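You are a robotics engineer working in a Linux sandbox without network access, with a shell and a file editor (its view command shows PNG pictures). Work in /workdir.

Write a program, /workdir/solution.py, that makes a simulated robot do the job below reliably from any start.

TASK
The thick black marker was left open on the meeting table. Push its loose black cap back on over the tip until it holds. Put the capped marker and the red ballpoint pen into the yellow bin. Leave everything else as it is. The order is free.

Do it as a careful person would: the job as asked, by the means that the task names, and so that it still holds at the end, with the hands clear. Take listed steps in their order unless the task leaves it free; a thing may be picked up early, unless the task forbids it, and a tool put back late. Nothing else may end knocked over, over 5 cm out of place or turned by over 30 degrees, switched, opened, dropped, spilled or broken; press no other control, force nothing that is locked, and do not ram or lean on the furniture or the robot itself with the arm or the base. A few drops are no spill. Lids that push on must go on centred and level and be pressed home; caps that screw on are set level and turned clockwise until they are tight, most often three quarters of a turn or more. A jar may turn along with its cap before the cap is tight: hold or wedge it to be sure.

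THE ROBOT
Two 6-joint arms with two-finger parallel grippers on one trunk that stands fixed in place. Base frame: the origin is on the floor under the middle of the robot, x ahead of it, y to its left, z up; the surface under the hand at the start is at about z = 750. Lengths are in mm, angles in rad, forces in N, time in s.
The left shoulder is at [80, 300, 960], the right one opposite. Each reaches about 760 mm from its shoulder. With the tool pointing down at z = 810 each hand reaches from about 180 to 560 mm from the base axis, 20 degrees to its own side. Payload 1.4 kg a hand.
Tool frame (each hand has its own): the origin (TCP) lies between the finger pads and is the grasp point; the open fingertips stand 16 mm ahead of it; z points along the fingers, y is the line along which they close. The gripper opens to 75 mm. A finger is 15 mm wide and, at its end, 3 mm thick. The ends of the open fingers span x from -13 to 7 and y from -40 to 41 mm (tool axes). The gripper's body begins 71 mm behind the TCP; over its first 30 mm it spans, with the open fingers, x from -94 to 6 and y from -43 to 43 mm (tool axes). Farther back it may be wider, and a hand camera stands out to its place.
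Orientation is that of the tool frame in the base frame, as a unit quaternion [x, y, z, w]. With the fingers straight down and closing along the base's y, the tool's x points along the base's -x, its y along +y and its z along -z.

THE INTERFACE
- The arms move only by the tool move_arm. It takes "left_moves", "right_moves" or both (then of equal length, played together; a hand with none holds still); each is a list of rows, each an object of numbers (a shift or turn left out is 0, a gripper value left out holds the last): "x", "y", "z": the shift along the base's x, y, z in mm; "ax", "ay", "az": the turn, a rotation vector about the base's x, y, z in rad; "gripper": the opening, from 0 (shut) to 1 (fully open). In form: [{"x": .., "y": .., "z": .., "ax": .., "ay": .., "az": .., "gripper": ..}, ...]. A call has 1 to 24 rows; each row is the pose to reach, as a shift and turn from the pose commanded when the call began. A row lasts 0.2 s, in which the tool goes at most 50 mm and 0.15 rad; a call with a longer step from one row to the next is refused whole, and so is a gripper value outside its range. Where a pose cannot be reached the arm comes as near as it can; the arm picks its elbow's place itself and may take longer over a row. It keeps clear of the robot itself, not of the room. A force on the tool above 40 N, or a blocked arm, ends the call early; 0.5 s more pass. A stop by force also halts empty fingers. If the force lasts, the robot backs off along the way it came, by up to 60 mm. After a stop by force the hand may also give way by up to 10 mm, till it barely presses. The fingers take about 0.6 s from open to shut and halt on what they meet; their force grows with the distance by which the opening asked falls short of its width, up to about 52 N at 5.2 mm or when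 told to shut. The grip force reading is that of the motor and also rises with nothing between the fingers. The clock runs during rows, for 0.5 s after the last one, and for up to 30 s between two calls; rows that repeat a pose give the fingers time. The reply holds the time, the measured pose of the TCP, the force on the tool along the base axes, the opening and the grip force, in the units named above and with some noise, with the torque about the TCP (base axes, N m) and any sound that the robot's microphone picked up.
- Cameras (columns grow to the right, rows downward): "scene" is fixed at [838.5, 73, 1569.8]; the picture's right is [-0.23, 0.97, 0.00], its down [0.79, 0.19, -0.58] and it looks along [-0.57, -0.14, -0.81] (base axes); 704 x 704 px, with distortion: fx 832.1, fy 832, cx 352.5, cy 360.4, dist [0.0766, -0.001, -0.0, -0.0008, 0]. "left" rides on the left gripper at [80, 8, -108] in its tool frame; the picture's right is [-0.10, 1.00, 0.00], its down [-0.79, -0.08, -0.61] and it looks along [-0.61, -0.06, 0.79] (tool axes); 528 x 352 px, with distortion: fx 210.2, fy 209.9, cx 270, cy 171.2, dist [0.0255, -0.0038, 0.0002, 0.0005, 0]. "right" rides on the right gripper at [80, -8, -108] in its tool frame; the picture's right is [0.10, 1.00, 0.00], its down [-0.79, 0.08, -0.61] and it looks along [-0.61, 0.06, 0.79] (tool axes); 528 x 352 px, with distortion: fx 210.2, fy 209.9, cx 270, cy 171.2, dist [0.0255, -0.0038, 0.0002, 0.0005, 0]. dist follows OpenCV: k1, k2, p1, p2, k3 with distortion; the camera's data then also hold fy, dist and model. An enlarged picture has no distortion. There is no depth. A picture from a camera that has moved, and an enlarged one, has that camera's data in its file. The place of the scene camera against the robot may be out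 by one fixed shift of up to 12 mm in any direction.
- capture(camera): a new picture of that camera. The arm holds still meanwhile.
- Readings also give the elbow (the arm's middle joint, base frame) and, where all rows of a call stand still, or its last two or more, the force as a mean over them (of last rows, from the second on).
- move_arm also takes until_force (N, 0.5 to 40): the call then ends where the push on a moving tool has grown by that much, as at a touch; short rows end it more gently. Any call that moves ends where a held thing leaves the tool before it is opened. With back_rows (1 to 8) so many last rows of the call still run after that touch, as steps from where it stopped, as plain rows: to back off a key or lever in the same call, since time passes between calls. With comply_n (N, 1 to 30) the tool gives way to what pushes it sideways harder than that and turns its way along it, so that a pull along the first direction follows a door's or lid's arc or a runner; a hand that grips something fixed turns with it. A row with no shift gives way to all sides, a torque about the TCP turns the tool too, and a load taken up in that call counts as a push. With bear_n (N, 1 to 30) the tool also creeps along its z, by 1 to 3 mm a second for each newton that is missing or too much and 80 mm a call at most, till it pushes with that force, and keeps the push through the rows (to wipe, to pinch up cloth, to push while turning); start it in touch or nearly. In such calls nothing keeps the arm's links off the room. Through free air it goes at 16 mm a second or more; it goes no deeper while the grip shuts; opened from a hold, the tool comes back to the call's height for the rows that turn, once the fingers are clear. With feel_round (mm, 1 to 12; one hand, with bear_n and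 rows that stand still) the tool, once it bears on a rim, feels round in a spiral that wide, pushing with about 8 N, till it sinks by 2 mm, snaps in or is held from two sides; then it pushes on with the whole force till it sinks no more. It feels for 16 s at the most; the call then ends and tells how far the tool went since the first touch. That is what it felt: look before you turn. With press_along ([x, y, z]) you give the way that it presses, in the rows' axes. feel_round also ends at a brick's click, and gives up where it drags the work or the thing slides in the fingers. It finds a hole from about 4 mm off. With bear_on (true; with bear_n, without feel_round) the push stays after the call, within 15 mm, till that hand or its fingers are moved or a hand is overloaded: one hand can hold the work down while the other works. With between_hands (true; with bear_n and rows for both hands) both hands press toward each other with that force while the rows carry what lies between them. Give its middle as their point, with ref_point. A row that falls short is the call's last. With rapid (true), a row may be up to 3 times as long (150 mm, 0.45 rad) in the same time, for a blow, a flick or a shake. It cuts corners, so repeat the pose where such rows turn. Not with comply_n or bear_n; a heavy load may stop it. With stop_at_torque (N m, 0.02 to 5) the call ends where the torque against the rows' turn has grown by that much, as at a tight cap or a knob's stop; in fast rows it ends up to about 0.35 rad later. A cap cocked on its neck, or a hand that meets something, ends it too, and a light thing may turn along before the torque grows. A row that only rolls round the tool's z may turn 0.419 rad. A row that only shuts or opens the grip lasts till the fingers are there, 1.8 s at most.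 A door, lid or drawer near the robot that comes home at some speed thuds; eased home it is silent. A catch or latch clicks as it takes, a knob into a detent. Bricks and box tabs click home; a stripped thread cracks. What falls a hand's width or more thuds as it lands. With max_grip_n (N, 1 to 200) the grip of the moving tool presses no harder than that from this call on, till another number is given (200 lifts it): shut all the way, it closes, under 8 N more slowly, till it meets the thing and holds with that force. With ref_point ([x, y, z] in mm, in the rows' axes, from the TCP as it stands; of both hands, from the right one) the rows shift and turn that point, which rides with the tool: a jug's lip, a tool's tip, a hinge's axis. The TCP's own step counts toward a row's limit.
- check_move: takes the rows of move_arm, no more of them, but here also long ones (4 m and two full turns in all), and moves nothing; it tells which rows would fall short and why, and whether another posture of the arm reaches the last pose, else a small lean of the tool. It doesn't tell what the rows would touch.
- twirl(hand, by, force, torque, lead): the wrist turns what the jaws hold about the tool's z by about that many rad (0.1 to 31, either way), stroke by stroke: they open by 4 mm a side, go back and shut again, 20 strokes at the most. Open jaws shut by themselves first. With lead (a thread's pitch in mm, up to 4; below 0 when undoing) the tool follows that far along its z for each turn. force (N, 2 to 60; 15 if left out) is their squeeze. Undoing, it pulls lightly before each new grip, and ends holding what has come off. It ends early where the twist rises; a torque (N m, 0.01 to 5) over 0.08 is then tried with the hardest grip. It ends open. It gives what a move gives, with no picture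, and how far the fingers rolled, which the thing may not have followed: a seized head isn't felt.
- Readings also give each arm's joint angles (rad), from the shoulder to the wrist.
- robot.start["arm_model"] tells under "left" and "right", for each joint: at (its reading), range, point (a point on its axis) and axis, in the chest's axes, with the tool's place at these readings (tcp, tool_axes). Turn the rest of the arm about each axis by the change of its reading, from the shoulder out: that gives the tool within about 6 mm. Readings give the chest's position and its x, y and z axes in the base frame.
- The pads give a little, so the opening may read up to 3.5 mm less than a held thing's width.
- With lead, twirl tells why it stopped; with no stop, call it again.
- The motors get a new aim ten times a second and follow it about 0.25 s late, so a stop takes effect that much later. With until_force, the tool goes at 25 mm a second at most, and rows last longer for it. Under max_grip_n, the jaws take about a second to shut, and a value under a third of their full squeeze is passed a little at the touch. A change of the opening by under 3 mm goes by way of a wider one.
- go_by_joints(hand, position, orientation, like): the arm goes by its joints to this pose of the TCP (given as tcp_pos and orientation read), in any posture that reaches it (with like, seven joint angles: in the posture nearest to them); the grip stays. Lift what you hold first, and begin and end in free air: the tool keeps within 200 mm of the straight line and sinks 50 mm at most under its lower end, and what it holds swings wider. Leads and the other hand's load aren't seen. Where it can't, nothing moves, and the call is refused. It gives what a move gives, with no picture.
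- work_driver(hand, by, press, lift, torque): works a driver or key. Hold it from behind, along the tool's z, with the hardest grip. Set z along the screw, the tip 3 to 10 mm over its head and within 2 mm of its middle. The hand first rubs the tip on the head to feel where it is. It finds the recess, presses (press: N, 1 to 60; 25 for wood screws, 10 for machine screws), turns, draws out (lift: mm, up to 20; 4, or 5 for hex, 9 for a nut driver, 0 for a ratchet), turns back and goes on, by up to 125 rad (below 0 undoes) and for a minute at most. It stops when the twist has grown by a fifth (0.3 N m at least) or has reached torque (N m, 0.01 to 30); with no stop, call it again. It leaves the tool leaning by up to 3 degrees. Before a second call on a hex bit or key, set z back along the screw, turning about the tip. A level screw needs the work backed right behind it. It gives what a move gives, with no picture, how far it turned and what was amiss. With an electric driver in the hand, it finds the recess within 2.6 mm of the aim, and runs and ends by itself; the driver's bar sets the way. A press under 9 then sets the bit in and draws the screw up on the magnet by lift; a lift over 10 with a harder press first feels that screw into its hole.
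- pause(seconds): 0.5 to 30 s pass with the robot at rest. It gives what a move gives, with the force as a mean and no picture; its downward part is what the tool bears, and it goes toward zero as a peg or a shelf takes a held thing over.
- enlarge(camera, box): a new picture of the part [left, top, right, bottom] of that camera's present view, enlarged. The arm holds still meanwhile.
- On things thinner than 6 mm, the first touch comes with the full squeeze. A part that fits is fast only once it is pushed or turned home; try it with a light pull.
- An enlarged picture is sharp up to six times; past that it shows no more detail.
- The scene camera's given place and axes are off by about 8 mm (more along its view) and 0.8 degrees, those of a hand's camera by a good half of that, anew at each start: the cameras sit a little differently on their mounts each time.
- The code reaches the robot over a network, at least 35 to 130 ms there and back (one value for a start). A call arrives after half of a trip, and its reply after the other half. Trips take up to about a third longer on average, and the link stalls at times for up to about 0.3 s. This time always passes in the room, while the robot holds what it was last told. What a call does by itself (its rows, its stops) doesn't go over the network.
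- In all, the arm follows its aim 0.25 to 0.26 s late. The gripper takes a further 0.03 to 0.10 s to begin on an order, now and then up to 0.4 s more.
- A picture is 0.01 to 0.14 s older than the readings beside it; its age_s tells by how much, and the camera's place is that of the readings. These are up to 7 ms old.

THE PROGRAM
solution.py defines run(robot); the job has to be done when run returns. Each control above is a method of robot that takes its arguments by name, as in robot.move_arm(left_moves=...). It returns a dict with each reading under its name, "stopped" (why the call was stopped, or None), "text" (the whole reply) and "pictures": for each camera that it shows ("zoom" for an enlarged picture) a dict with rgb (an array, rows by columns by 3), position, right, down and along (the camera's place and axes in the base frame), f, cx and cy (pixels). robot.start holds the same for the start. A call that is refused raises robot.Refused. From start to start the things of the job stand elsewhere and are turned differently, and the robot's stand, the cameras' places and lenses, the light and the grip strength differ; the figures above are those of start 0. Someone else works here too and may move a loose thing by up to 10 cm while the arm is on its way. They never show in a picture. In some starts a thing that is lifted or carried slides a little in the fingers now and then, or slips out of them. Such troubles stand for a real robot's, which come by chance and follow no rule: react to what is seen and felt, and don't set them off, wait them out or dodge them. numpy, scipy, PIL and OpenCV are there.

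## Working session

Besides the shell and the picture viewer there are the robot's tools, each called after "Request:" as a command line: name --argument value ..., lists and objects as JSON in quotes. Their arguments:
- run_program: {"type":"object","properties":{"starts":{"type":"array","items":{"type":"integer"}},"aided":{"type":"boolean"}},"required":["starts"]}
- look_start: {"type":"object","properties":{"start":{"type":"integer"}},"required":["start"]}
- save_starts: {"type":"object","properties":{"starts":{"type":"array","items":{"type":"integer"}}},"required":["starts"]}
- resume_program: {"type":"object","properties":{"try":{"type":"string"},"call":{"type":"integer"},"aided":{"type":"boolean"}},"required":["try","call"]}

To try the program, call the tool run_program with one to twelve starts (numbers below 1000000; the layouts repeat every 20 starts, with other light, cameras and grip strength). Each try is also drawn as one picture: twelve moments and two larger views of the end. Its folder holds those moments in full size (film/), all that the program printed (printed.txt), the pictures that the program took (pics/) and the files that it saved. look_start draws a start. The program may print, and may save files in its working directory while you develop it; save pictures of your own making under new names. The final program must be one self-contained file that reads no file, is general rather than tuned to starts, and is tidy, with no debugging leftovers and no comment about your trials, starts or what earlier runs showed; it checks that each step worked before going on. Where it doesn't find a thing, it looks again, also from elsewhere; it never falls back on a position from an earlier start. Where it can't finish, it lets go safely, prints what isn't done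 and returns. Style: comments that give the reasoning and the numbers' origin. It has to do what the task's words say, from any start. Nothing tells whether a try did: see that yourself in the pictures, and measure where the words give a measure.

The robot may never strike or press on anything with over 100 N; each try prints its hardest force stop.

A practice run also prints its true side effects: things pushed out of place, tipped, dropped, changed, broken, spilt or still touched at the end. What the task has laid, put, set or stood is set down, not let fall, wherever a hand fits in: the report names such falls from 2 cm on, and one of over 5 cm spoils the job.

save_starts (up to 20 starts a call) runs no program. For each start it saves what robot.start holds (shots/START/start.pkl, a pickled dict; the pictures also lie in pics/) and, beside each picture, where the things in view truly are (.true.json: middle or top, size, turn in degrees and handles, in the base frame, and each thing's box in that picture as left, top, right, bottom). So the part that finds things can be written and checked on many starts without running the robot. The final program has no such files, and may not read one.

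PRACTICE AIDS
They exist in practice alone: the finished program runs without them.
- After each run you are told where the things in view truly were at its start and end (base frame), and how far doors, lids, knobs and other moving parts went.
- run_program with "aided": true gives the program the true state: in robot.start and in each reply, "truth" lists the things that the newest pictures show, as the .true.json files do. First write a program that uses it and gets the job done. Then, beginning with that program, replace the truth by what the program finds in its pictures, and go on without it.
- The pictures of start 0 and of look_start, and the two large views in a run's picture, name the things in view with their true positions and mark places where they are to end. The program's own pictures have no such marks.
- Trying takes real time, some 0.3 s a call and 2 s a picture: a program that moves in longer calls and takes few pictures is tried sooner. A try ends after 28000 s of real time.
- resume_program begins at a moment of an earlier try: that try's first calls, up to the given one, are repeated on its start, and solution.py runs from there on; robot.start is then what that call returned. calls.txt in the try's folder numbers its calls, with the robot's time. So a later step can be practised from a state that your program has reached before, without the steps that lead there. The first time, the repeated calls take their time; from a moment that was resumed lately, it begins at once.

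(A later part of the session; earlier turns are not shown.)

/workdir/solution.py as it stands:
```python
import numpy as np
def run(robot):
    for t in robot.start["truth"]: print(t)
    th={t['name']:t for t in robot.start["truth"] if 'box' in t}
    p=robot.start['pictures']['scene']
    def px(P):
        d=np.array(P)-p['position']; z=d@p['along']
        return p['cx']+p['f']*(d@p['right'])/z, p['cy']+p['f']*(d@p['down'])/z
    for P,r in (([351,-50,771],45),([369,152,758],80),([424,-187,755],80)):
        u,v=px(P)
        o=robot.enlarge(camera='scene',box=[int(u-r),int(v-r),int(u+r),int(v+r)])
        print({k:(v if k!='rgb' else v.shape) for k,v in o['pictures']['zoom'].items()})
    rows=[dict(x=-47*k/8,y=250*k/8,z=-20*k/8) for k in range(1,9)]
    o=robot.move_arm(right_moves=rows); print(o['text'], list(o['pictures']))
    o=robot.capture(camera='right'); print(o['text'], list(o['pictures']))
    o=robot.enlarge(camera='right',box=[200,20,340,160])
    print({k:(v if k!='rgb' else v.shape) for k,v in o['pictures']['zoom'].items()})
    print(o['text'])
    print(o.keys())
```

View /workdir/pics/a.png

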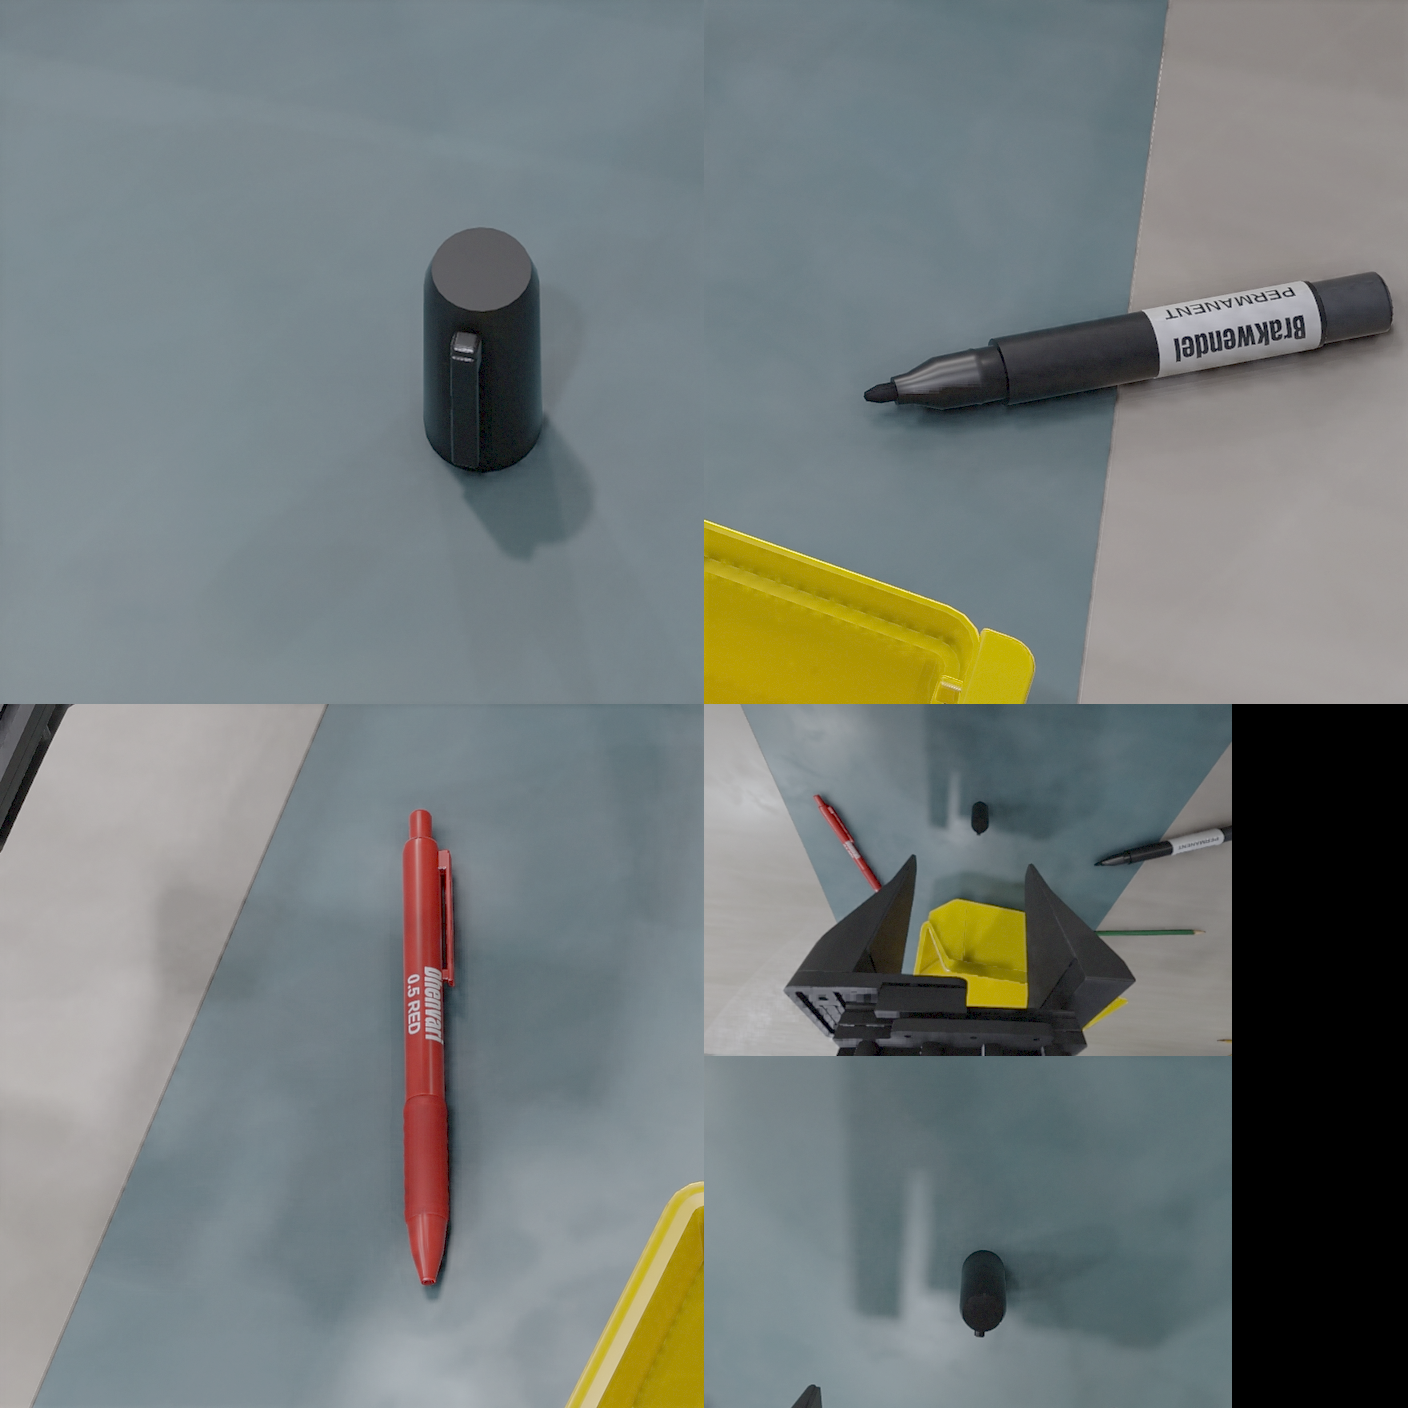

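```bash
mkdir -p /workdir/dev; cd /workdir; cat > dev/base.py <<'EOF'
import numpy as np, cv2, pickle
from scipy.spatial.transform import Rotation as Rot
def unit(v):
    v=np.asarray(v,float); return v/np.linalg.norm(v)
def rv(w): return cv2.Rodrigues(np.asarray(w,float).reshape(3,1))[0]
def logr(R): return Rot.from_matrix(R).as_rotvec()
X,Y,Z=np.eye(3)
class Arm:
    def __init__(s,m,chest):
        k=[0,1,3,4,5,6]
        s.at=np.array(m['at'])[k]; s.axis=np.array([unit(m['axis'][i]) for i in k]); s.pt=np.array(m['point'])[k]+chest
        s.rng=np.array(m['range'])[k]; s.tcp=np.array(m['tcp'])+chest; s.R=Rot.from_matrix(np.array(m['tool_axes']).T).as_matrix()
    def fk(s,q):
        R=np.eye(3); t=np.zeros(3); A=[];P=[]
        for i in range(6):
            A.append(R@s.axis[i]); P.append(R@s.pt[i]+t)
            Ri=rv(s.axis[i]*(q[i]-s.at[i])); t=t+R@(s.pt[i]-Ri@s.pt[i]); R=R@Ri
        return R@s.tcp+t,R@s.R,np.array(A),np.array(P)
    def ik(s,p,R,q0=None):
        q=np.array(s.at if q0 is None else q0,float)
        for it in range(60):
            pp,RR,A,P=s.fk(q)
            e=np.r_[p-pp,150*cv2.Rodrigues(R@RR.T)[0].ravel()]
            if np.abs(e).max()<0.2: return q
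            J=np.vstack([np.cross(A,pp-P).T,150*A.T])
            d=np.linalg.solve(J.T@J+25*np.eye(6),J.T@e); d*=min(1,0.5/np.abs(d).max())
            q=np.clip(q+d,s.rng[:,0],s.rng[:,1])
        return None
    def margin(s,q): return min((q-s.rng[:,0]).min(),(s.rng[:,1]-q).min())
def down(yaw,lean=0.0):
    # tool +x toward heading yaw; lean>0 tips tool z toward that heading
    x=np.array([np.cos(yaw),np.sin(yaw),0]); z=-Z
    x,z=np.cos(lean)*x-np.sin(lean)*z, np.cos(lean)*z+np.sin(lean)*x
    return np.column_stack([x,np.cross(z,x),z])
def holdpose(d,phi,rho):
    # tool pose whose in-hand axis (sin phi,0,cos phi) lies along d; rho: roll round d, 0 = tool +x side up
    d=unit(d); up=unit(Z-d*(d@Z)); up=rv(d*rho)@up
    x=np.sin(phi)*d+np.cos(phi)*up; z=np.cos(phi)*d-np.sin(phi)*up
    return np.column_stack([x,np.cross(z,x),z])
EOF
cat > dev/t1.py <<'EOF'
from base import *
s=pickle.load(open('../shots/0/start.pkl','rb'))
L=Arm(s['arm_model']['left'],np.array(s['chest position'])); R=Arm(s['arm_model']['right'],np.array(s['chest position']))
print(R.fk(np.array([0.644, 0.628, 1.452, 1.054, 1.571, 0.634]))[:2])
r=np.radians
for p in ([369,152,760],[319,102,760],[419,102,760],[319,202,760]):
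  for lean in (0,15,25):
    q=L.ik(np.array(p)+[0,-15,0],down(r(-97),r(lean))); print(p,lean,None if q is None else (q.round(2),round(L.margin(q),2)))
M=np.array([330,20,830.])
for head in (210,225,240,255,270):
  for el in (15,30,45,60):
    d=np.array([np.cos(r(head))*np.cos(r(el)),np.sin(r(head))*np.cos(r(el)),np.sin(r(el))])
    out=[]
    for rho in (-45,-20,0,20,45):
        q=L.ik(M-d*50,holdpose(d,r(70),r(rho))); out.append('  - ' if q is None else '%.2f'%L.margin(q))
    out.append('|')
    for rho in (-135,-90,-45,0,45,90,135,180):
        q=R.ik(M+d*30,holdpose(-d,0,r(rho))); out.append('  - ' if q is None else '%.2f'%R.margin(q))
    print(head,el,*out)
EOF
cd dev; python3 t1.py
```

```text
(array([351.85217198, -48.20642646, 865.97470396]), array([[-0.99993119, -0.0099188 ,  0.00626384],
       [-0.0098917 ,  0.99994164,  0.0043431 ],
       [-0.00630655,  0.00428084, -0.99997095]]))
[369, 152, 760] 0 (array([0.36, 0.57, 2.05, 0.52, 1.57, 1.81]), np.float64(0.25))
[369, 152, 760] 15 (array([0.24, 0.59, 2.11, 0.41, 1.31, 1.69]), np.float64(0.37))
[369, 152, 760] 25 (array([0.17, 0.64, 2.12, 0.36, 1.13, 1.62]), np.float64(0.44))
[319, 102, 760] 0 (array([0.57, 0.51, 2.16, 0.48, 1.57, 2.02]), np.float64(0.04))
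[319, 102, 760] 15 (array([0.44, 0.51, 2.27, 0.28, 1.32, 1.9 ]), np.float64(0.16))
[319, 102, 760] 25 (array([0.36, 0.55, 2.31, 0.17, 1.15, 1.84]), np.float64(0.22))
[419, 102, 760] 0 (array([0.44, 0.75, 1.7 , 0.68, 1.57, 1.88]), np.float64(0.18))
[419, 102, 760] 15 (array([0.33, 0.75, 1.8 , 0.54, 1.31, 1.79]), np.float64(0.27))
[419, 102, 760] 25 (array([0.27, 0.78, 1.83, 0.46, 1.14, 1.74]), np.float64(0.32))
[319, 202, 760] 0 (array([0.26, 0.4 , 2.34, 0.4 , 1.57, 1.71]), np.float64(0.35))
[319, 202, 760] 15 (array([0.1 , 0.46, 2.36, 0.33, 1.31, 1.55]), np.float64(0.51))
[319, 202, 760] 25 (array([0.01, 0.54, 2.34, 0.31, 1.14, 1.45]), np.float64(0.61))
210 15   -    -  0.15 0.63 0.57 | 0.06   -    -    -    -  0.12 0.23 0.22
210 30   -    -    -  0.40 0.38 | 0.40 0.27   -    -  0.10 0.52 0.54 0.50
210 45   -    -    -  0.07 0.20 | 0.65 0.22   -    -  0.19 0.72 0.79 0.76
210 60   -    -    -    -  0.00 | 0.96 0.21   -    -  0.21 0.98 1.09 1.08
225 15   -    -  0.45 0.84 0.67 |   -    -    -    -    -    -  0.04 0.10
225 30   -    -  0.29 0.61 0.46 | 0.39 0.31   -    -    -  0.37 0.43 0.43
225 45   -    -  0.02 0.39 0.24 | 0.65 0.51   -    -    -  0.58 0.68 0.71
225 60   -    -    -  0.18   -  | 0.97 0.51   -    -    -  0.70 1.00 1.05
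240 15   -  0.21 0.72 0.63 0.46 | 0.10   -    -    -    -    -    -  0.12
240 30   -  0.10 0.70 0.62 0.22 | 0.46 0.41   -    -    -  0.30 0.38 0.45
240 45   -    -  0.47 0.37   -  | 0.71 0.62   -    -    -  0.41 0.64 0.72
240 60   -    -  0.15 0.13   -  | 1.03 0.80 0.01   -    -  0.41 0.96 1.05
255 15   -  0.51 0.41 0.29 0.18 | 0.33 0.24   -    -    -    -  0.12 0.30
255 30   -  0.50 0.48 0.21   -  | 0.61 0.59 0.20   -    -  0.18 0.43 0.54
255 45   -  0.36 0.40   -    -  | 0.84 0.78 0.30   -    -  0.11 0.67 0.79
255 60   -    -  0.14   -    -  | 1.12 1.04 0.32   -    -  0.10 0.88 1.10
270 15 0.17 0.22 0.06   -    -  | 0.46 0.43 0.27   -    -  0.07 0.43 0.51
270 30 0.12 0.36 0.05   -    -  | 0.67 0.64 0.55   -    -    -  0.57 0.71
270 45   -  0.37   -    -    -  | 0.91 0.88 0.63   -    -    -  0.58 0.92
270 60   -  0.12   -    -    -  | 1.01 1.04 0.63   -    -    -  0.58 1.05
```

View /workdir/runs/002_start0/film.png

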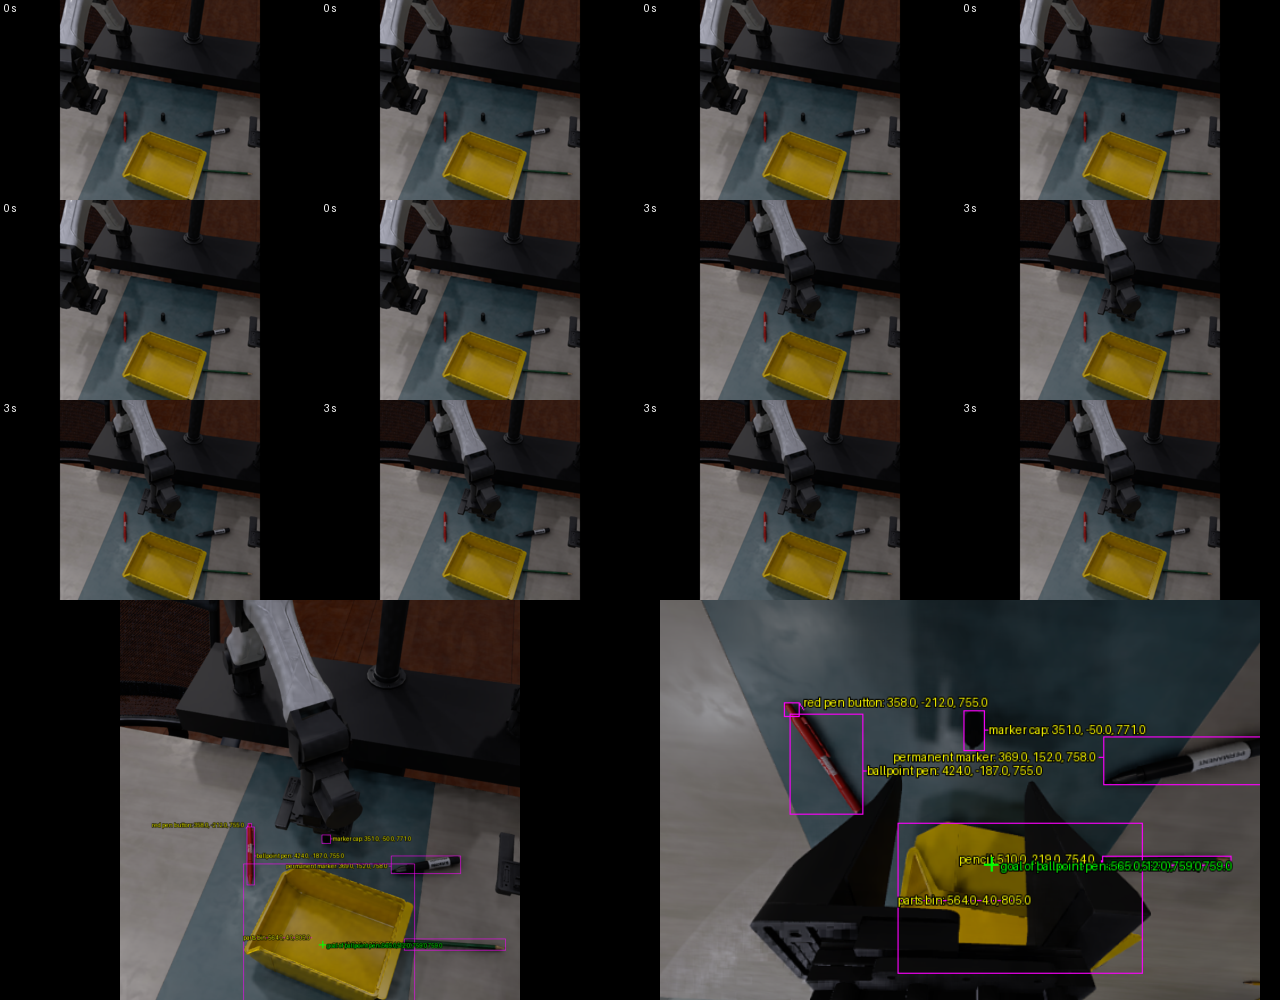

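```bash
cd /workdir; cat > dev/hx.py <<'EOF'
r=np.radians
class Ex:
    def __init__(s,robot):
        s.rb=robot; s.last=dict(robot.start); s.truth=robot.start.get('truth'); s.n=0; s.log=[]
    def take(s,o):
        s.last.update(o); 
        if 'truth' in o: s.truth=o['truth']
        return o
    def pose(s,h): return np.array(s.last[h+'_tcp_pos']), Rot.from_quat(s.last[h+'_orientation']).as_matrix()
    def rows(s,h,p,R,step,astep,n=None):
        p0,R0=s.pose(h); d=np.asarray(p)-p0; w=logr(R@R0.T)
        n=n or int(max(1,np.ceil(np.linalg.norm(d)/step),np.ceil(np.linalg.norm(w)/astep)))
        return [dict(x=d[0]*k/n,y=d[1]*k/n,z=d[2]*k/n,ax=w[0]*k/n,ay=w[1]*k/n,az=w[2]*k/n) for k in range(1,n+1)]
    def go(s,h,p,R,grip=None,step=35,astep=0.12,fix=1,**kw):
        for i in range(1+fix):
            rows=s.rows(h,p,R,step,astep)
            if grip is not None:
                for x in rows: x['gripper']=grip
            o=s.take(s.rb.move_arm(**{h+'_moves':rows},**kw))
            s.show(h,o,p,R)
            if o['stopped']: break
        return o
    def show(s,h,o,p=None,R=None):
        pp,RR=s.pose(h)
        extra=[l for l in o['text'].split('\n') if not l.startswith(('left','right','chest','time'))]
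        print(h,'%.1f'%o['time'],pp,'err',None if p is None else (pp-p).round(1),None if R is None else np.degrees(logr(RR@R.T)).round(1),'F',o[h+'_contact_force'],'gap',o[h+'_finger_gap'],o[h+'_gripper_force'],o['stopped'],extra)
    def grip(s,h,g,**kw):
        o=s.take(s.rb.move_arm(**{h+'_moves':[dict(gripper=g)]*2},**kw)); s.show(h,o); return o
    def cap(s,c):
        o=s.rb.capture(camera=c); s.truth=o.get('truth'); s.keep(c,o['pictures'][c]); return o['pictures'][c]
    def zoom(s,c,box):
        o=s.rb.enlarge(camera=c,box=[int(b) for b in box]); s.truth=o.get('truth'); s.keep(c+'z',o['pictures']['zoom']); return o['pictures']['zoom']
    def keep(s,c,p):
        s.log.append(dict(cam=c,pic=p,truth=s.truth,last={k:v for k,v in s.last.items() if k not in('pictures','truth')}))
    def szoom(s,P,rad):
        p=s.rb.start['pictures']['scene'] if 'scene' in s.rb.start['pictures'] else s.cap('scene')
        d=np.array(P)-p['position']; z=d@p['along']; u,v=p['cx']+p['f']*(d@p['right'])/z, p['cy']+p['f']*(d@p['down'])/z
        k=rad*p['f']/z
        return s.zoom('scene',[max(0,u-k),max(0,v-k),min(703,u+k),min(703,v+k)])
    def th(s,n): 
        for t in s.truth:
            if t['name']==n: return t
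    def pt(s):
        for n in ('permanent marker','marker cap'):
            t=s.th(n); print('   T',n,t and {k:v for k,v in t.items() if k not in('name','size','box')})
    def save(s): pickle.dump(s.log,open('log.pkl','wb'))
EOF
cat > dev/e1.py <<'EOF'
def run(robot):
    e=Ex(robot)
    m=e.th('permanent marker'); c=np.array(e.th('marker cap')['centre'])
    yaw=r(m['yaw']); a=np.array([np.cos(yaw),np.sin(yaw),0])
    g=np.array(m['centre'])+a*(68-56); RL=down(yaw,r(20))
    e.go('left',g+[0,0,110],RL,grip=0.6); e.cap('left')
    e.go('left',g+[0,0,45],RL); e.cap('left')
    e.go('left',g+[0,0,0],RL,step=5,fix=0,until_force=8); e.cap('left'); e.szoom(g,130)
    p,_=e.pose('left'); e.go('left',p+[0,0,2],RL,fix=0)
    e.grip('left',0); e.cap('left')
    e.go('left',p+[0,0,80],RL); e.cap('left'); e.pt()
    RR=down(r(180))
    e.go('right',c+[0,0,110],RR,grip=0.6); e.cap('right')
    e.go('right',c+[0,0,55],RR); e.cap('right')
    e.go('right',c+[0,0,14],RR); e.cap('right'); e.szoom(c+[0,0,60],130)
    e.grip('right',0); e.cap('right')
    e.go('right',c+[0,-60,110],RR); e.cap('right'); e.pt()
    head,el=r(250),r(35)
    d=np.array([np.cos(head)*np.cos(el),np.sin(head)*np.cos(el),np.sin(el)])
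    M=np.array([330,30,835.])
    e.go('right',M+d*90,holdpose(-d,0,r(-90)))
    e.go('left',M-d*56,holdpose(d,r(70),0))
    e.go('right',M+d*(28+15),holdpose(-d,0,r(-90)))
    e.cap('left'); e.cap('right'); e.szoom(M,200); e.szoom(M,70); e.pt()
    e.zoom('left',[170,0,370,133]); e.zoom('right',[190,70,350,177])
    print(d)
    e.save()
EOF
cat dev/base.py dev/hx.py dev/e1.py > solution.py
cat > dev/sheet.py <<'EOF'
import sys,glob,os
from PIL import Image,ImageDraw
def sheet(files,out,cols=3,w=528,gamma=0.55):
    ims=[Image.open(f).convert('RGB') for f in files]
    ims=[im.resize((w,int(im.height*w/im.width))).point(lambda v:int(255*(v/255)**gamma)) for im in ims]
    rows=[ims[i:i+cols] for i in range(0,len(ims),cols)]
    H=sum(max(i.height for i in r) for r in rows); S=Image.new('RGB',(w*cols,H)); y=0;k=0
    for r in rows:
        for j,im in enumerate(r):
            ImageDraw.Draw(im).text((3,3),os.path.basename(files[k]),fill=(255,255,0)); S.paste(im,(j*w,y)); k+=1
        y+=max(i.height for i in r)
    S.save(out)
if __name__=='__main__':
    run=glob.glob(f'/workdir/runs/{sys.argv[1]}*')[0]; cols=int(sys.argv[2]); w=int(sys.argv[3])
    fs=sorted(glob.glob(run+'/pics/*.png'))
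    if len(sys.argv)>4: fs=[f for n in sys.argv[4:] for f in fs if int(os.path.basename(f)[:3])==int(n)]
    sheet(fs,'/workdir/pics/a.png',cols,w)
EOF
```

```text
(no output)
```

Request:
run_program --starts '[1]' --aided true

```text
start 1: the program ran to its end; ended at 33 s after 42 calls; force stops 0; side effects: black marker is still touched; black marker/cap is still touched; picture: runs/003_start1/film.png
truly, at the start (base frame, mm): permanent marker middle [369.0, 152.0, 758.0], turned -97.0 degrees; parts bin middle [601.0, -35.0, 805.0], turned 9.0 degrees; ballpoint pen middle [424.0, -187.0, 755.0], turned -70.0 degrees; red pen button middle [358.0, -212.0, 755.0], slid to -0.0 (shut 0.0, open 5.0); pencil middle [510.0, 219.0, 754.0], turned -85.0 degrees; marker cap middle [351.0, -50.0, 771.0], turned -90.0 degrees; ballpoint pen middle [620.0, 645.0, 755.0], turned 169.0 degrees
truly, at the end (base frame, mm): permanent marker middle [345.0, 74.0, 795.0], turned -104.0 degrees; parts bin middle [601.0, -35.0, 805.0], turned 9.0 degrees; ballpoint pen middle [424.0, -187.0, 755.0], turned -70.0 degrees; marker cap middle [323.0, 7.0, 856.0], turned -109.0 degrees; pencil middle [510.0, 219.0, 754.0], turned -85.0 degrees; red pen button middle [358.0, -212.0, 755.0], slid to -0.0 (shut 0.0, open 5.0); cable box lid middle [756.0, -50.0, 748.0], turned to -0.0 degrees (shut 0.0, open 105.0)
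truly, parts that move: red pen button slides from 0 (shut) to 5 (open) mm: -0 at the start, -0 to -0 on the way, -0 at the end; cable box lid turns from 0 (shut) to 105 (open) degrees: -0 at the start, -0 to -0 on the way, -0 at the end
[367.5 140.  844.1] err [-1.   0.4 -3.6] [0.  0.3 0. ] F [1.3, 0.2, -2.6] gap 15.9 54.0 None []
left 13.7 [368.8 139.6 848.5] err [0.3 0.  0.8] [ 0. -0.  0.] F [2.4, 0.8, -2.9] gap 15.9 54.0 None []
   T permanent marker {'centre': [369.0, 148.0, 840.0], 'yaw': 0.0, 'tilt': 90, 'foot_top_z': [830.0, 849.0]}
   T marker cap {'centre': [351.0, -50.0, 771.0], 'yaw': -90.0, 'tilt': 0, 'foot_top_z': [750.0, 792.0]}
right 16.0 [351.8 -50.5 882.6] err [ 0.8 -0.5  1.6] [ 0.2 -0.1  0.2] F [-5.6, -4.0, -1.9] gap 45.1 0.1 None []
right 16.8 [351.5 -49.6 882.3] err [0.5 0.4 1.3] [ 0.5 -0.1  0.2] F [-3.1, -3.2, 0.0] gap 45.1 0.0 None []
right 17.9 [353.2 -48.4 828.4] err [2.2 1.6 2.4] [ 0.2 -0.2 -0.1] F [1.0, 0.6, 3.0] gap 45.1 0.0 None []
right 18.7 [349.8 -51.2 823.7] err [-1.2 -1.2 -2.3] [-0.2  0.  -0.2] F [-3.1, -4.0, 0.6] gap 45.1 0.1 None []
right 19.8 [351.  -49.6 787.4] err [0.  0.4 2.4] [-0.2 -0.1 -0.2] F [0.7, -0.6, 2.2] gap 45.1 0.1 None []
right 20.6 [350.6 -50.7 783.4] err [-0.4 -0.7 -1.6] [-0.2  0.1 -0.1] F [-2.5, -1.1, 2.5] gap 45.1 0.1 None []
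right 22.1 [350.5 -50.9 783.2] err None None F [-2.1, -1.6, 2.2] gap 16.4 54.6 None []
right 23.6 [ 348.5 -107.5  872.6] err [-2.5  2.5 -8.4] [-0.5  0.6  0. ] F [-1.6, -0.1, -0.7] gap 16.4 54.1 None []
right 24.4 [ 347.2 -112.4  879. ] err [-3.8 -2.4 -2. ] [-0.5  0.8 -0.2] F [0.3, 0.1, -1.5] gap 16.4 53.5 None []
   T permanent marker {'centre': [369.0, 148.0, 840.0], 'yaw': -1.0, 'tilt': 90, 'foot_top_z': [831.0, 850.0]}
   T marker cap {'centre': [347.0, -110.0, 867.0], 'yaw': -90.0, 'tilt': 1, 'foot_top_z': [846.0, 888.0]}
right 26.9 [312.2 -39.7 893.6] err [ 7.4 -0.4  7. ] [ 0.2 -1.2 -0.7] F [2.2, 0.5, 1.1] gap 16.4 53.9 None []
right 27.7 [305.3 -39.7 889.2] err [ 0.5 -0.4  2.6] [ 0.  -0.3 -0.4] F [2.2, -1.3, 1.8] gap 16.4 53.8 None []
left 29.5 [348.5  74.5 809.8] err [2.8 1.4 6.9] [ 0.5 -1.1  0.8] F [-1.9, 1.2, 1.7] gap 15.9 54.5 None []
left 30.3 [348.8  72.8 810.7] err [ 3.1 -0.3  7.8] [-0.9 -0.4  0.5] F [-3.3, 0.3, 4.5] gap 15.9 54.2 None []
right 31.3 [311.8  -4.1 857.8] err [-6.2 -1.  -1.9] [0.1 0.8 0.4] F [-1.7, -2.5, 2.5] gap 16.4 53.7 None []
right 32.1 [319.5  -1.4 860.9] err [1.5 1.7 1.2] [ 0.1 -0.3  0. ] F [-1.9, -0.7, 0.6] gap 16.4 54.2 None []
   T permanent marker {'centre': [345.0, 74.0, 795.0], 'yaw': -104.0, 'tilt': 56, 'foot_top_z': [749.0, 841.0]}
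   T marker cap {'centre': [323.0, 7.0, 856.0], 'yaw': -109.0, 'tilt': 55, 'foot_top_z': [836.0, 875.0]}
[-0.2801665  -0.76975113  0.57357644]
```

```bash
cd /workdir; head -12 runs/003_start1/printed.txt | cut -c1-250; ls runs/003_start1/pics | grep png | tr '\n' ' '; python3 dev/sheet.py 003 4 440 $(ls runs/003_start1/pics | grep png | grep -v ^000 | cut -c1-3)
```

```text
left 3.3 [368.1 141.2 865. ] err [ 0.6  1.1 -3. ] [ 0.4  0.4 -0.1] F [7.1, 0.1, -0.6] gap 44.9 0.0 None []
left 4.1 [367.6 140.2 867.3] err [ 0.1  0.1 -0.7] [ 0.2 -0.   0. ] F [3.8, 0.5, -0.9] gap 44.9 0.1 None []
left 5.2 [369.9 139.4 809.5] err [ 2.4 -0.7  6.5] [-0.1 -1.  -0.1] F [0.3, 0.9, 2.3] gap 44.9 0.0 None []
left 6.0 [366.4 139.4 803.2] err [-1.1 -0.7  0.2] [-0.2  0.   0.1] F [-1.0, 0.1, 1.8] gap 44.9 0.1 None []
left 8.9 [368.5 139.6 767.7] err [ 1.  -0.5  9.7] [-1.   0.1  0.5] F [-0.2, -0.1, 0.0] gap 44.9 0.0 stopped in row 10 (left hand): the force on the tool changed by as much as was asked; the commanded pose now lies on the row's line, as far along as t
left 10.0 [367.6 139.6 767.4] err [-0.9  0.  -2.3] [-0.5  0.6  0.2] F [-1.5, 1.0, -1.0] gap 44.9 0.0 None []
left 11.7 [368.1 139.7 767.2] err None None F [1.4, 0.3, 0.0] gap 15.9 53.9 None []
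left 12.9 [367.5 140.  844.1] err [-1.   0.4 -3.6] [0.  0.3 0. ] F [1.3, 0.2, -2.6] gap 15.9 54.0 None []
left 13.7 [368.8 139.6 848.5] err [0.3 0.  0.8] [ 0. -0.  0.] F [2.4, 0.8, -2.9] gap 15.9 54.0 None []
   T permanent marker {'centre': [369.0, 148.0, 840.0], 'yaw': 0.0, 'tilt': 90, 'foot_top_z': [830.0, 849.0]}
   T marker cap {'centre': [351.0, -50.0, 771.0], 'yaw': -90.0, 'tilt': 0, 'foot_top_z': [750.0, 792.0]}
right 16.0 [351.8 -50.5 882.6] err [ 0.8 -0.5  1.6] [ 0.2 -0.1  0.2] F [-5.6, -4.0, -1.9] gap 45.1 0.1 None []
000_left.png 000_right.png 000_scene.png 003_left.png 007_left.png 009_left.png 010_zoom.png 014_left.png 017_left.png 021_right.png 024_right.png 027_right.png 028_zoom.png 031_right.png 034_right.png 042_left.png 043_right.png 044_zoom.png 045_zoom.png 046_zoom.png 047_zoom.png 
```

View /workdir/pics/a.png

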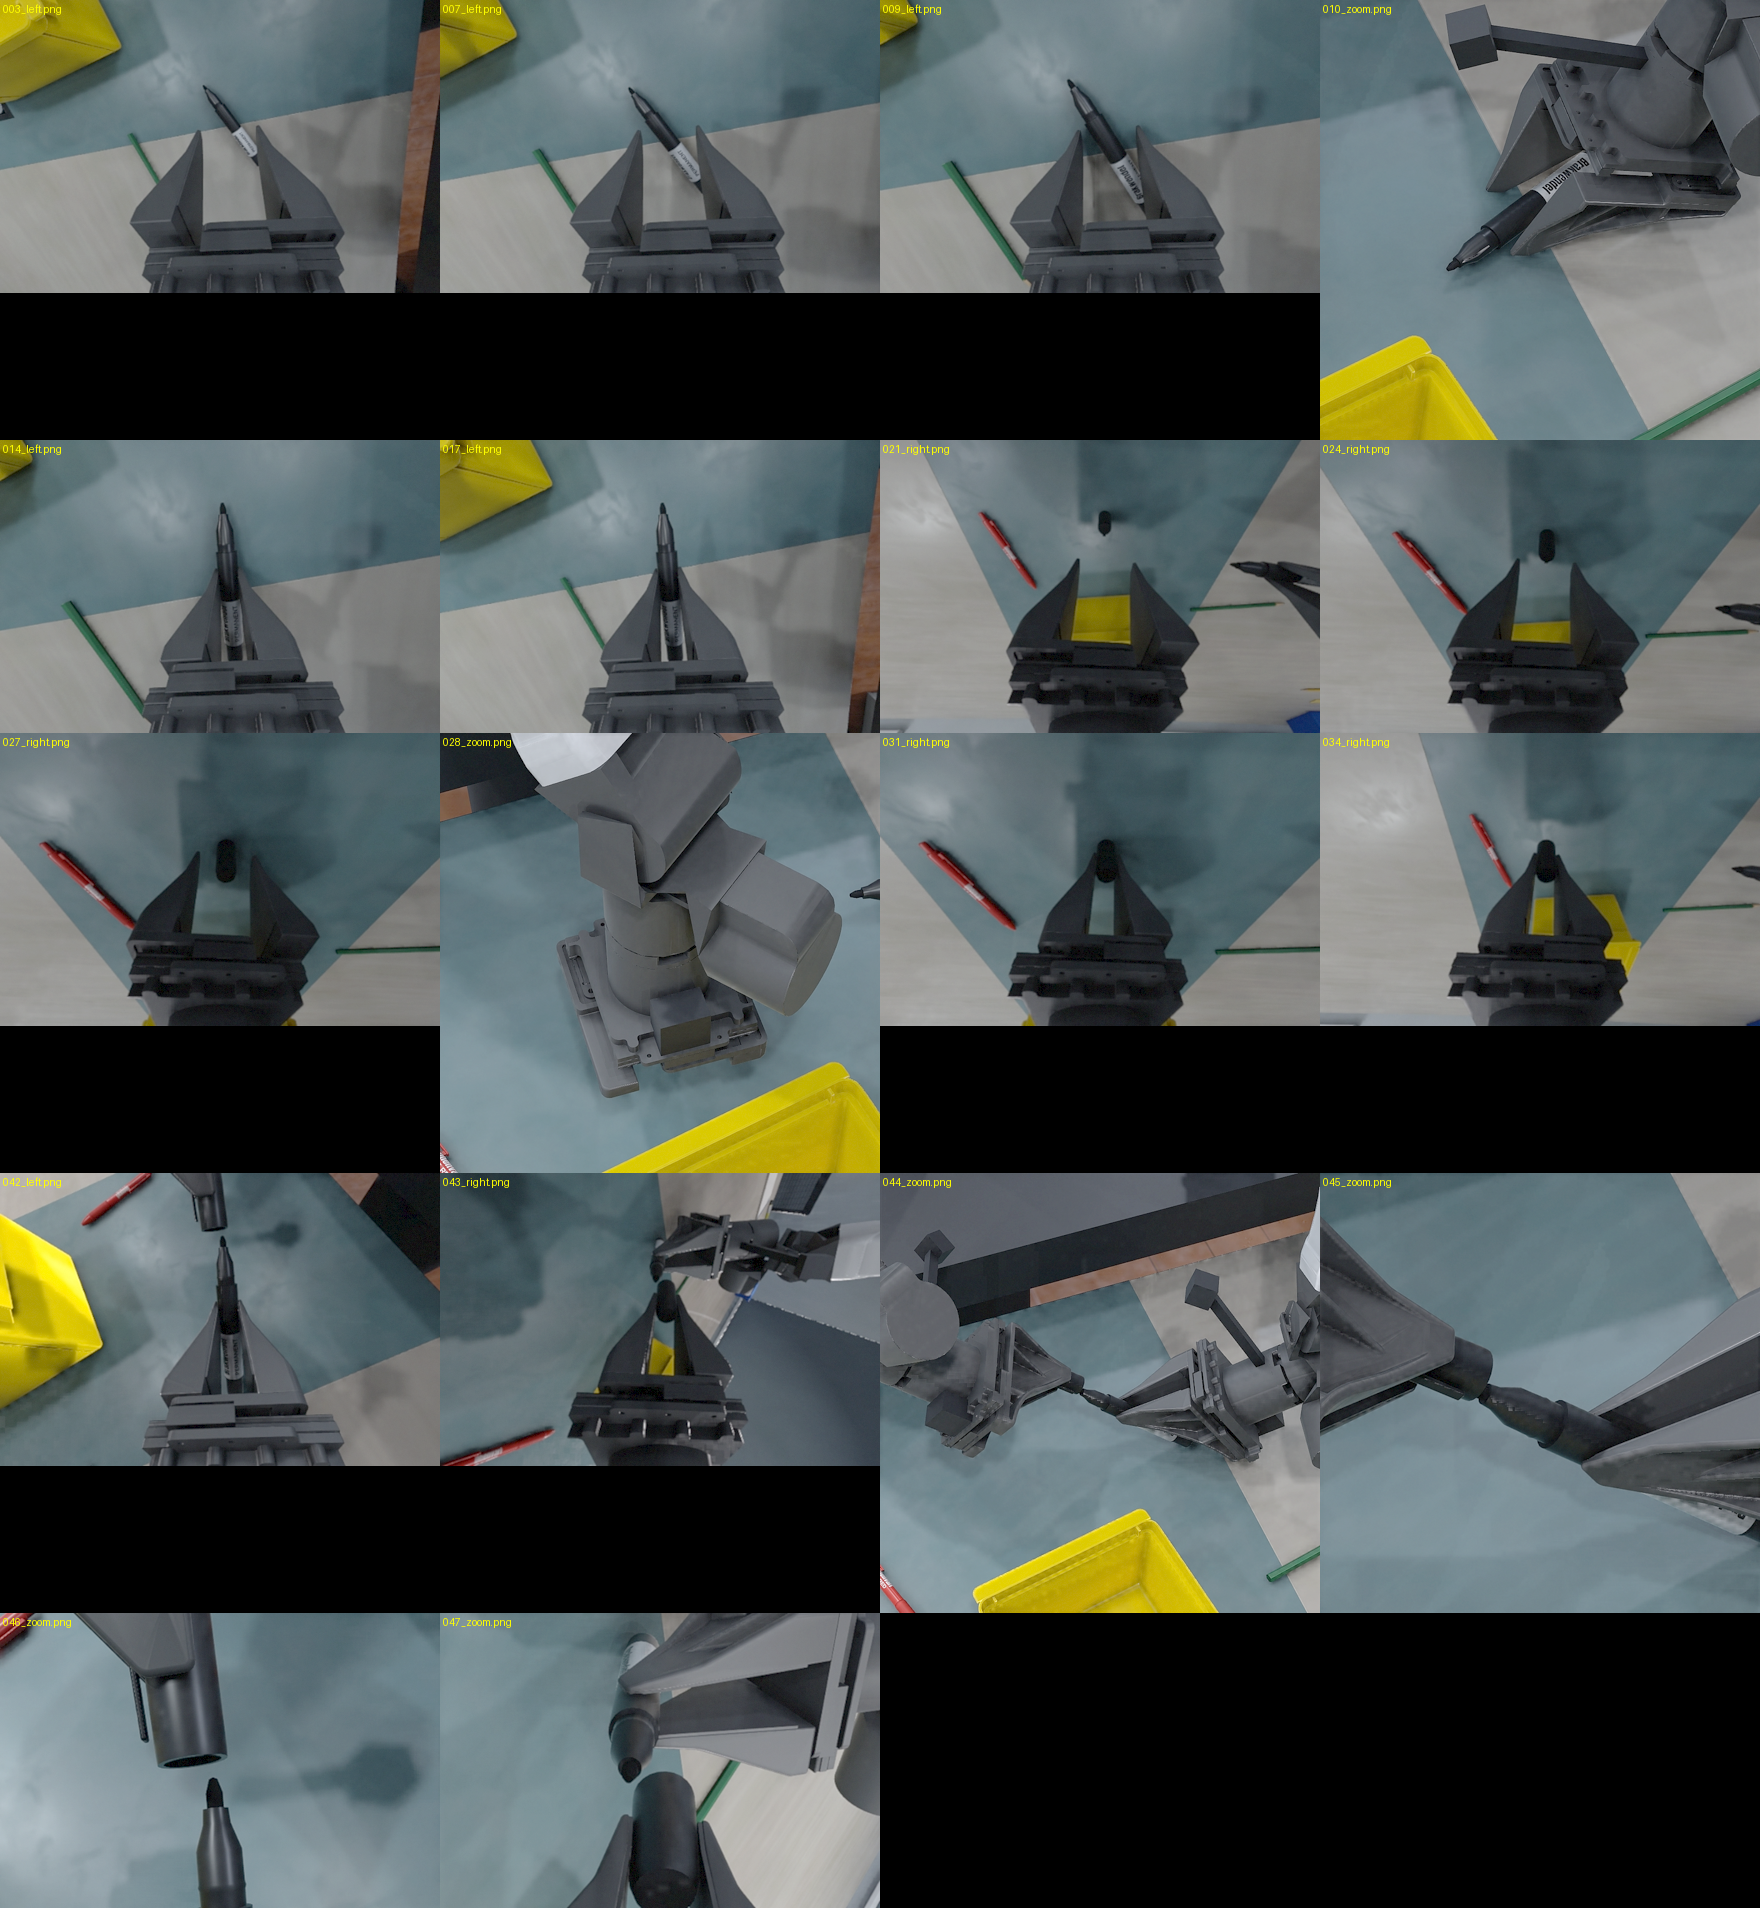

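```bash
cd /workdir; cat >> dev/base.py <<'EOF'
def project(p,P):
    d=np.asarray(P,float)-p['position']; z=d@p['along']; x=d@p['right']/z; y=d@p['down']/z
    if 'dist' in p:
        k=p['dist']; r2=x*x+y*y; s=1+k[0]*r2+k[1]*r2*r2
        x,y=x*s+2*k[2]*x*y+k[3]*(r2+2*x*x), y*s+k[2]*(r2+2*y*y)+2*k[3]*x*y
    return np.stack([p['cx']+p['f']*x,p['cy']+p.get('fy',p['f'])*y],-1)
def ray(p,uv):
    uv=np.asarray(uv,float); x=(uv[...,0]-p['cx'])/p['f']; y=(uv[...,1]-p['cy'])/p.get('fy',p['f'])
    if 'dist' in p:
        k=p['dist']; x0,y0=x,y
        for i in range(6):
            r2=x*x+y*y; s=1+k[0]*r2+k[1]*r2*r2
            x,y=(x0-2*k[2]*x*y-k[3]*(r2+2*x*x))/s,(y0-k[2]*(r2+2*y*y)-2*k[3]*x*y)/s
    d=x[...,None]*p['right']+y[...,None]*p['down']+p['along']
    return d/np.linalg.norm(d,axis=-1,keepdims=True)
def onplane(p,uv,z):
    d=ray(p,uv); return p['position']+d*((z-p['position'][2])/d[...,2])[...,None]
EOF
cat > dev/t2.py <<'EOF'
from base import *
import json
for i in range(20):
    s=pickle.load(open(f'../shots/{i}/start.pkl','rb')); out=[]
    for c in ('scene','left','right'):
        p=s['pictures'][c]
        for t in json.load(open(f'../shots/{i}/pics/000_{c}.true.json'))['things']:
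            if 'box' in t and t['name'] in (('marker cap','red pen button') if c!='left' else ('permanent marker','pencil')):
                b=t['box']; P=onplane(p,[(b[0]+b[2])/2,(b[1]+b[3])/2],t['centre'][2])
                out.append(f"{c[0]}:{t['name'][:3]} {(P-t['centre'])[:2].round(0)}")
    print(i,*out)
EOF
cd dev; python3 t2.py; cd ..; tail -8 runs/003_start1/calls.txt
cat > dev/e2.py <<'EOF'
def run(robot):
    e=Ex(robot)
    d=np.array([-0.2801665,-0.76975113,0.57357644])
    o=e.take(robot.pause(seconds=0.5)); print(o['text'])
    pR,RR=e.pose('right'); pL,RL=e.pose('left')
    e.go('right',pR+[0,0,30],RR); e.go('left',pL+[0,0,27],RL)
    for it in range(2):
        e.zoom('left',[170,0,370,133]); e.zoom('right',[190,70,350,177]); e.cap('scene'); e.pt()
        pR,RR=e.pose('right'); pL,RL=e.pose('left'); print(RR.round(2))
        m=np.array(e.th('permanent marker')['centre']); c=np.array(e.th('marker cap')['centre'])
        a=RL@np.array([np.sin(r(70)),0,np.cos(r(70))]); print(a, RR[:,2])
        err=(m+a*68)-(c+RR[:,2]*21); err-=a*(err@a); print('lateral',err)
        if it==0: e.go('right',pR+err,RR)
    for k in range(12):
        o=e.take(robot.move_arm(right_moves=[dict(zip('xyz',-a*j*2.5)) for j in (1,2)])); e.show('right',o); e.show('left',o)
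        if k>4: e.zoom('left',[170,0,370,133]); e.pt()
        if o['stopped']: break
    e.save()
EOF
cat dev/base.py dev/hx.py dev/e2.py > solution.py
```

```text
0 s:red [-7. 19.] s:mar [-5. 17.] l:per [5. 3.] l:pen [17. -3.] r:red [7. 3.] r:mar [8. 2.]
1 s:red [ -4. -13.] s:mar [ -5. -13.] l:per [-7.  7.] l:pen [-3.  5.] r:red [-6. -1.] r:mar [-10. -14.]
2 s:red [-20. -28.] s:mar [-12. -22.] l:per [-4. -3.] l:pen [  6. -16.] r:red [-1. 10.] r:mar [12.  3.]
3 s:mar [-3. -2.] l:per [ 3. 20.] l:pen [ 4. 11.] r:red [-1. -3.] r:mar [-8.  0.]
4 s:red [ 1. -3.] s:mar [ 3. -3.] l:per [-11.   8.] l:pen [-7. -2.] r:red [ 7. -4.] r:mar [  4. -10.]
5 s:mar [-21.  10.] l:per [-7.  7.] l:pen [-0.  0.] r:red [-10.   5.] r:mar [-8. -9.]
6 s:red [-30.   7.] s:mar [-32.  10.] l:per [ -3. -11.] l:pen [-13.   7.] r:red [6. 6.]
7 s:red [-16.  -3.] s:mar [-38.  -6.] l:per [-7.  9.] l:pen [-9.  5.] r:red [8. 8.] r:mar [10.  4.]
8 s:red [-19.  28.] s:mar [-19.  33.] l:per [ 6. 11.] l:pen [ 4. 41.] r:red [-4. -7.] r:mar [ -3. -19.]
9 s:red [-2. 13.] s:mar [-0. 13.] l:per [6. 2.] l:pen [11.  1.] r:red [-2. -1.] r:mar [  4. -32.]
10 s:red [  6. -10.] s:mar [-3. -5.] l:per [ 6. 10.] l:pen [20. 14.] r:red [11.  7.] r:mar [ 19. -20.]
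11 s:red [-13.  16.] s:mar [-14.  15.] l:per [-1. 13.] l:pen [-4.  3.] r:red [3. 1.] r:mar [ 3. -4.]
12 s:mar [-23.  14.] l:per [-4. -2.] l:pen [-6. -0.] r:red [-7.  2.]
13 s:red [-5. -5.] s:mar [-5. -2.] l:per [ 1. 37.] l:pen [-0. 18.] r:red [ 5. -1.] r:mar [14. -4.]
14 s:red [-18. -13.] s:mar [-16.  -9.] l:per [ 1. 14.] l:pen [3. 2.] r:red [ 2. -3.] r:mar [-0. -8.]
15 s:red [-16.  18.] s:mar [-20.  18.] l:per [-10.   9.] l:pen [-15.   7.] r:red [ 1. -2.] r:mar [ -0. -12.]
16 s:red [-10.  14.] s:mar [-8. 16.] l:per [-13.  11.] l:pen [-13.   5.] r:red [4. 7.] r:mar [ 3. 13.]
17 s:mar [-15.  -8.] l:per [-2.  8.] l:pen [-9.  5.] r:red [  9. -10.]
18 s:mar [-8. -9.] l:per [-10.  13.] l:pen [-14.   4.] r:red [5. 1.] r:mar [ 2. -5.]
19 s:red [12. 11.] s:mar [13. 11.] l:per [0. 4.] l:pen [-5.  5.] r:red [ 8. 10.]
35 31.3 s move_arm
36 32.1 s move_arm
37 32.2 s capture
38 32.3 s capture
39 32.4 s enlarge
40 32.5 s enlarge
41 32.6 s enlarge
42 32.7 s enlarge
```

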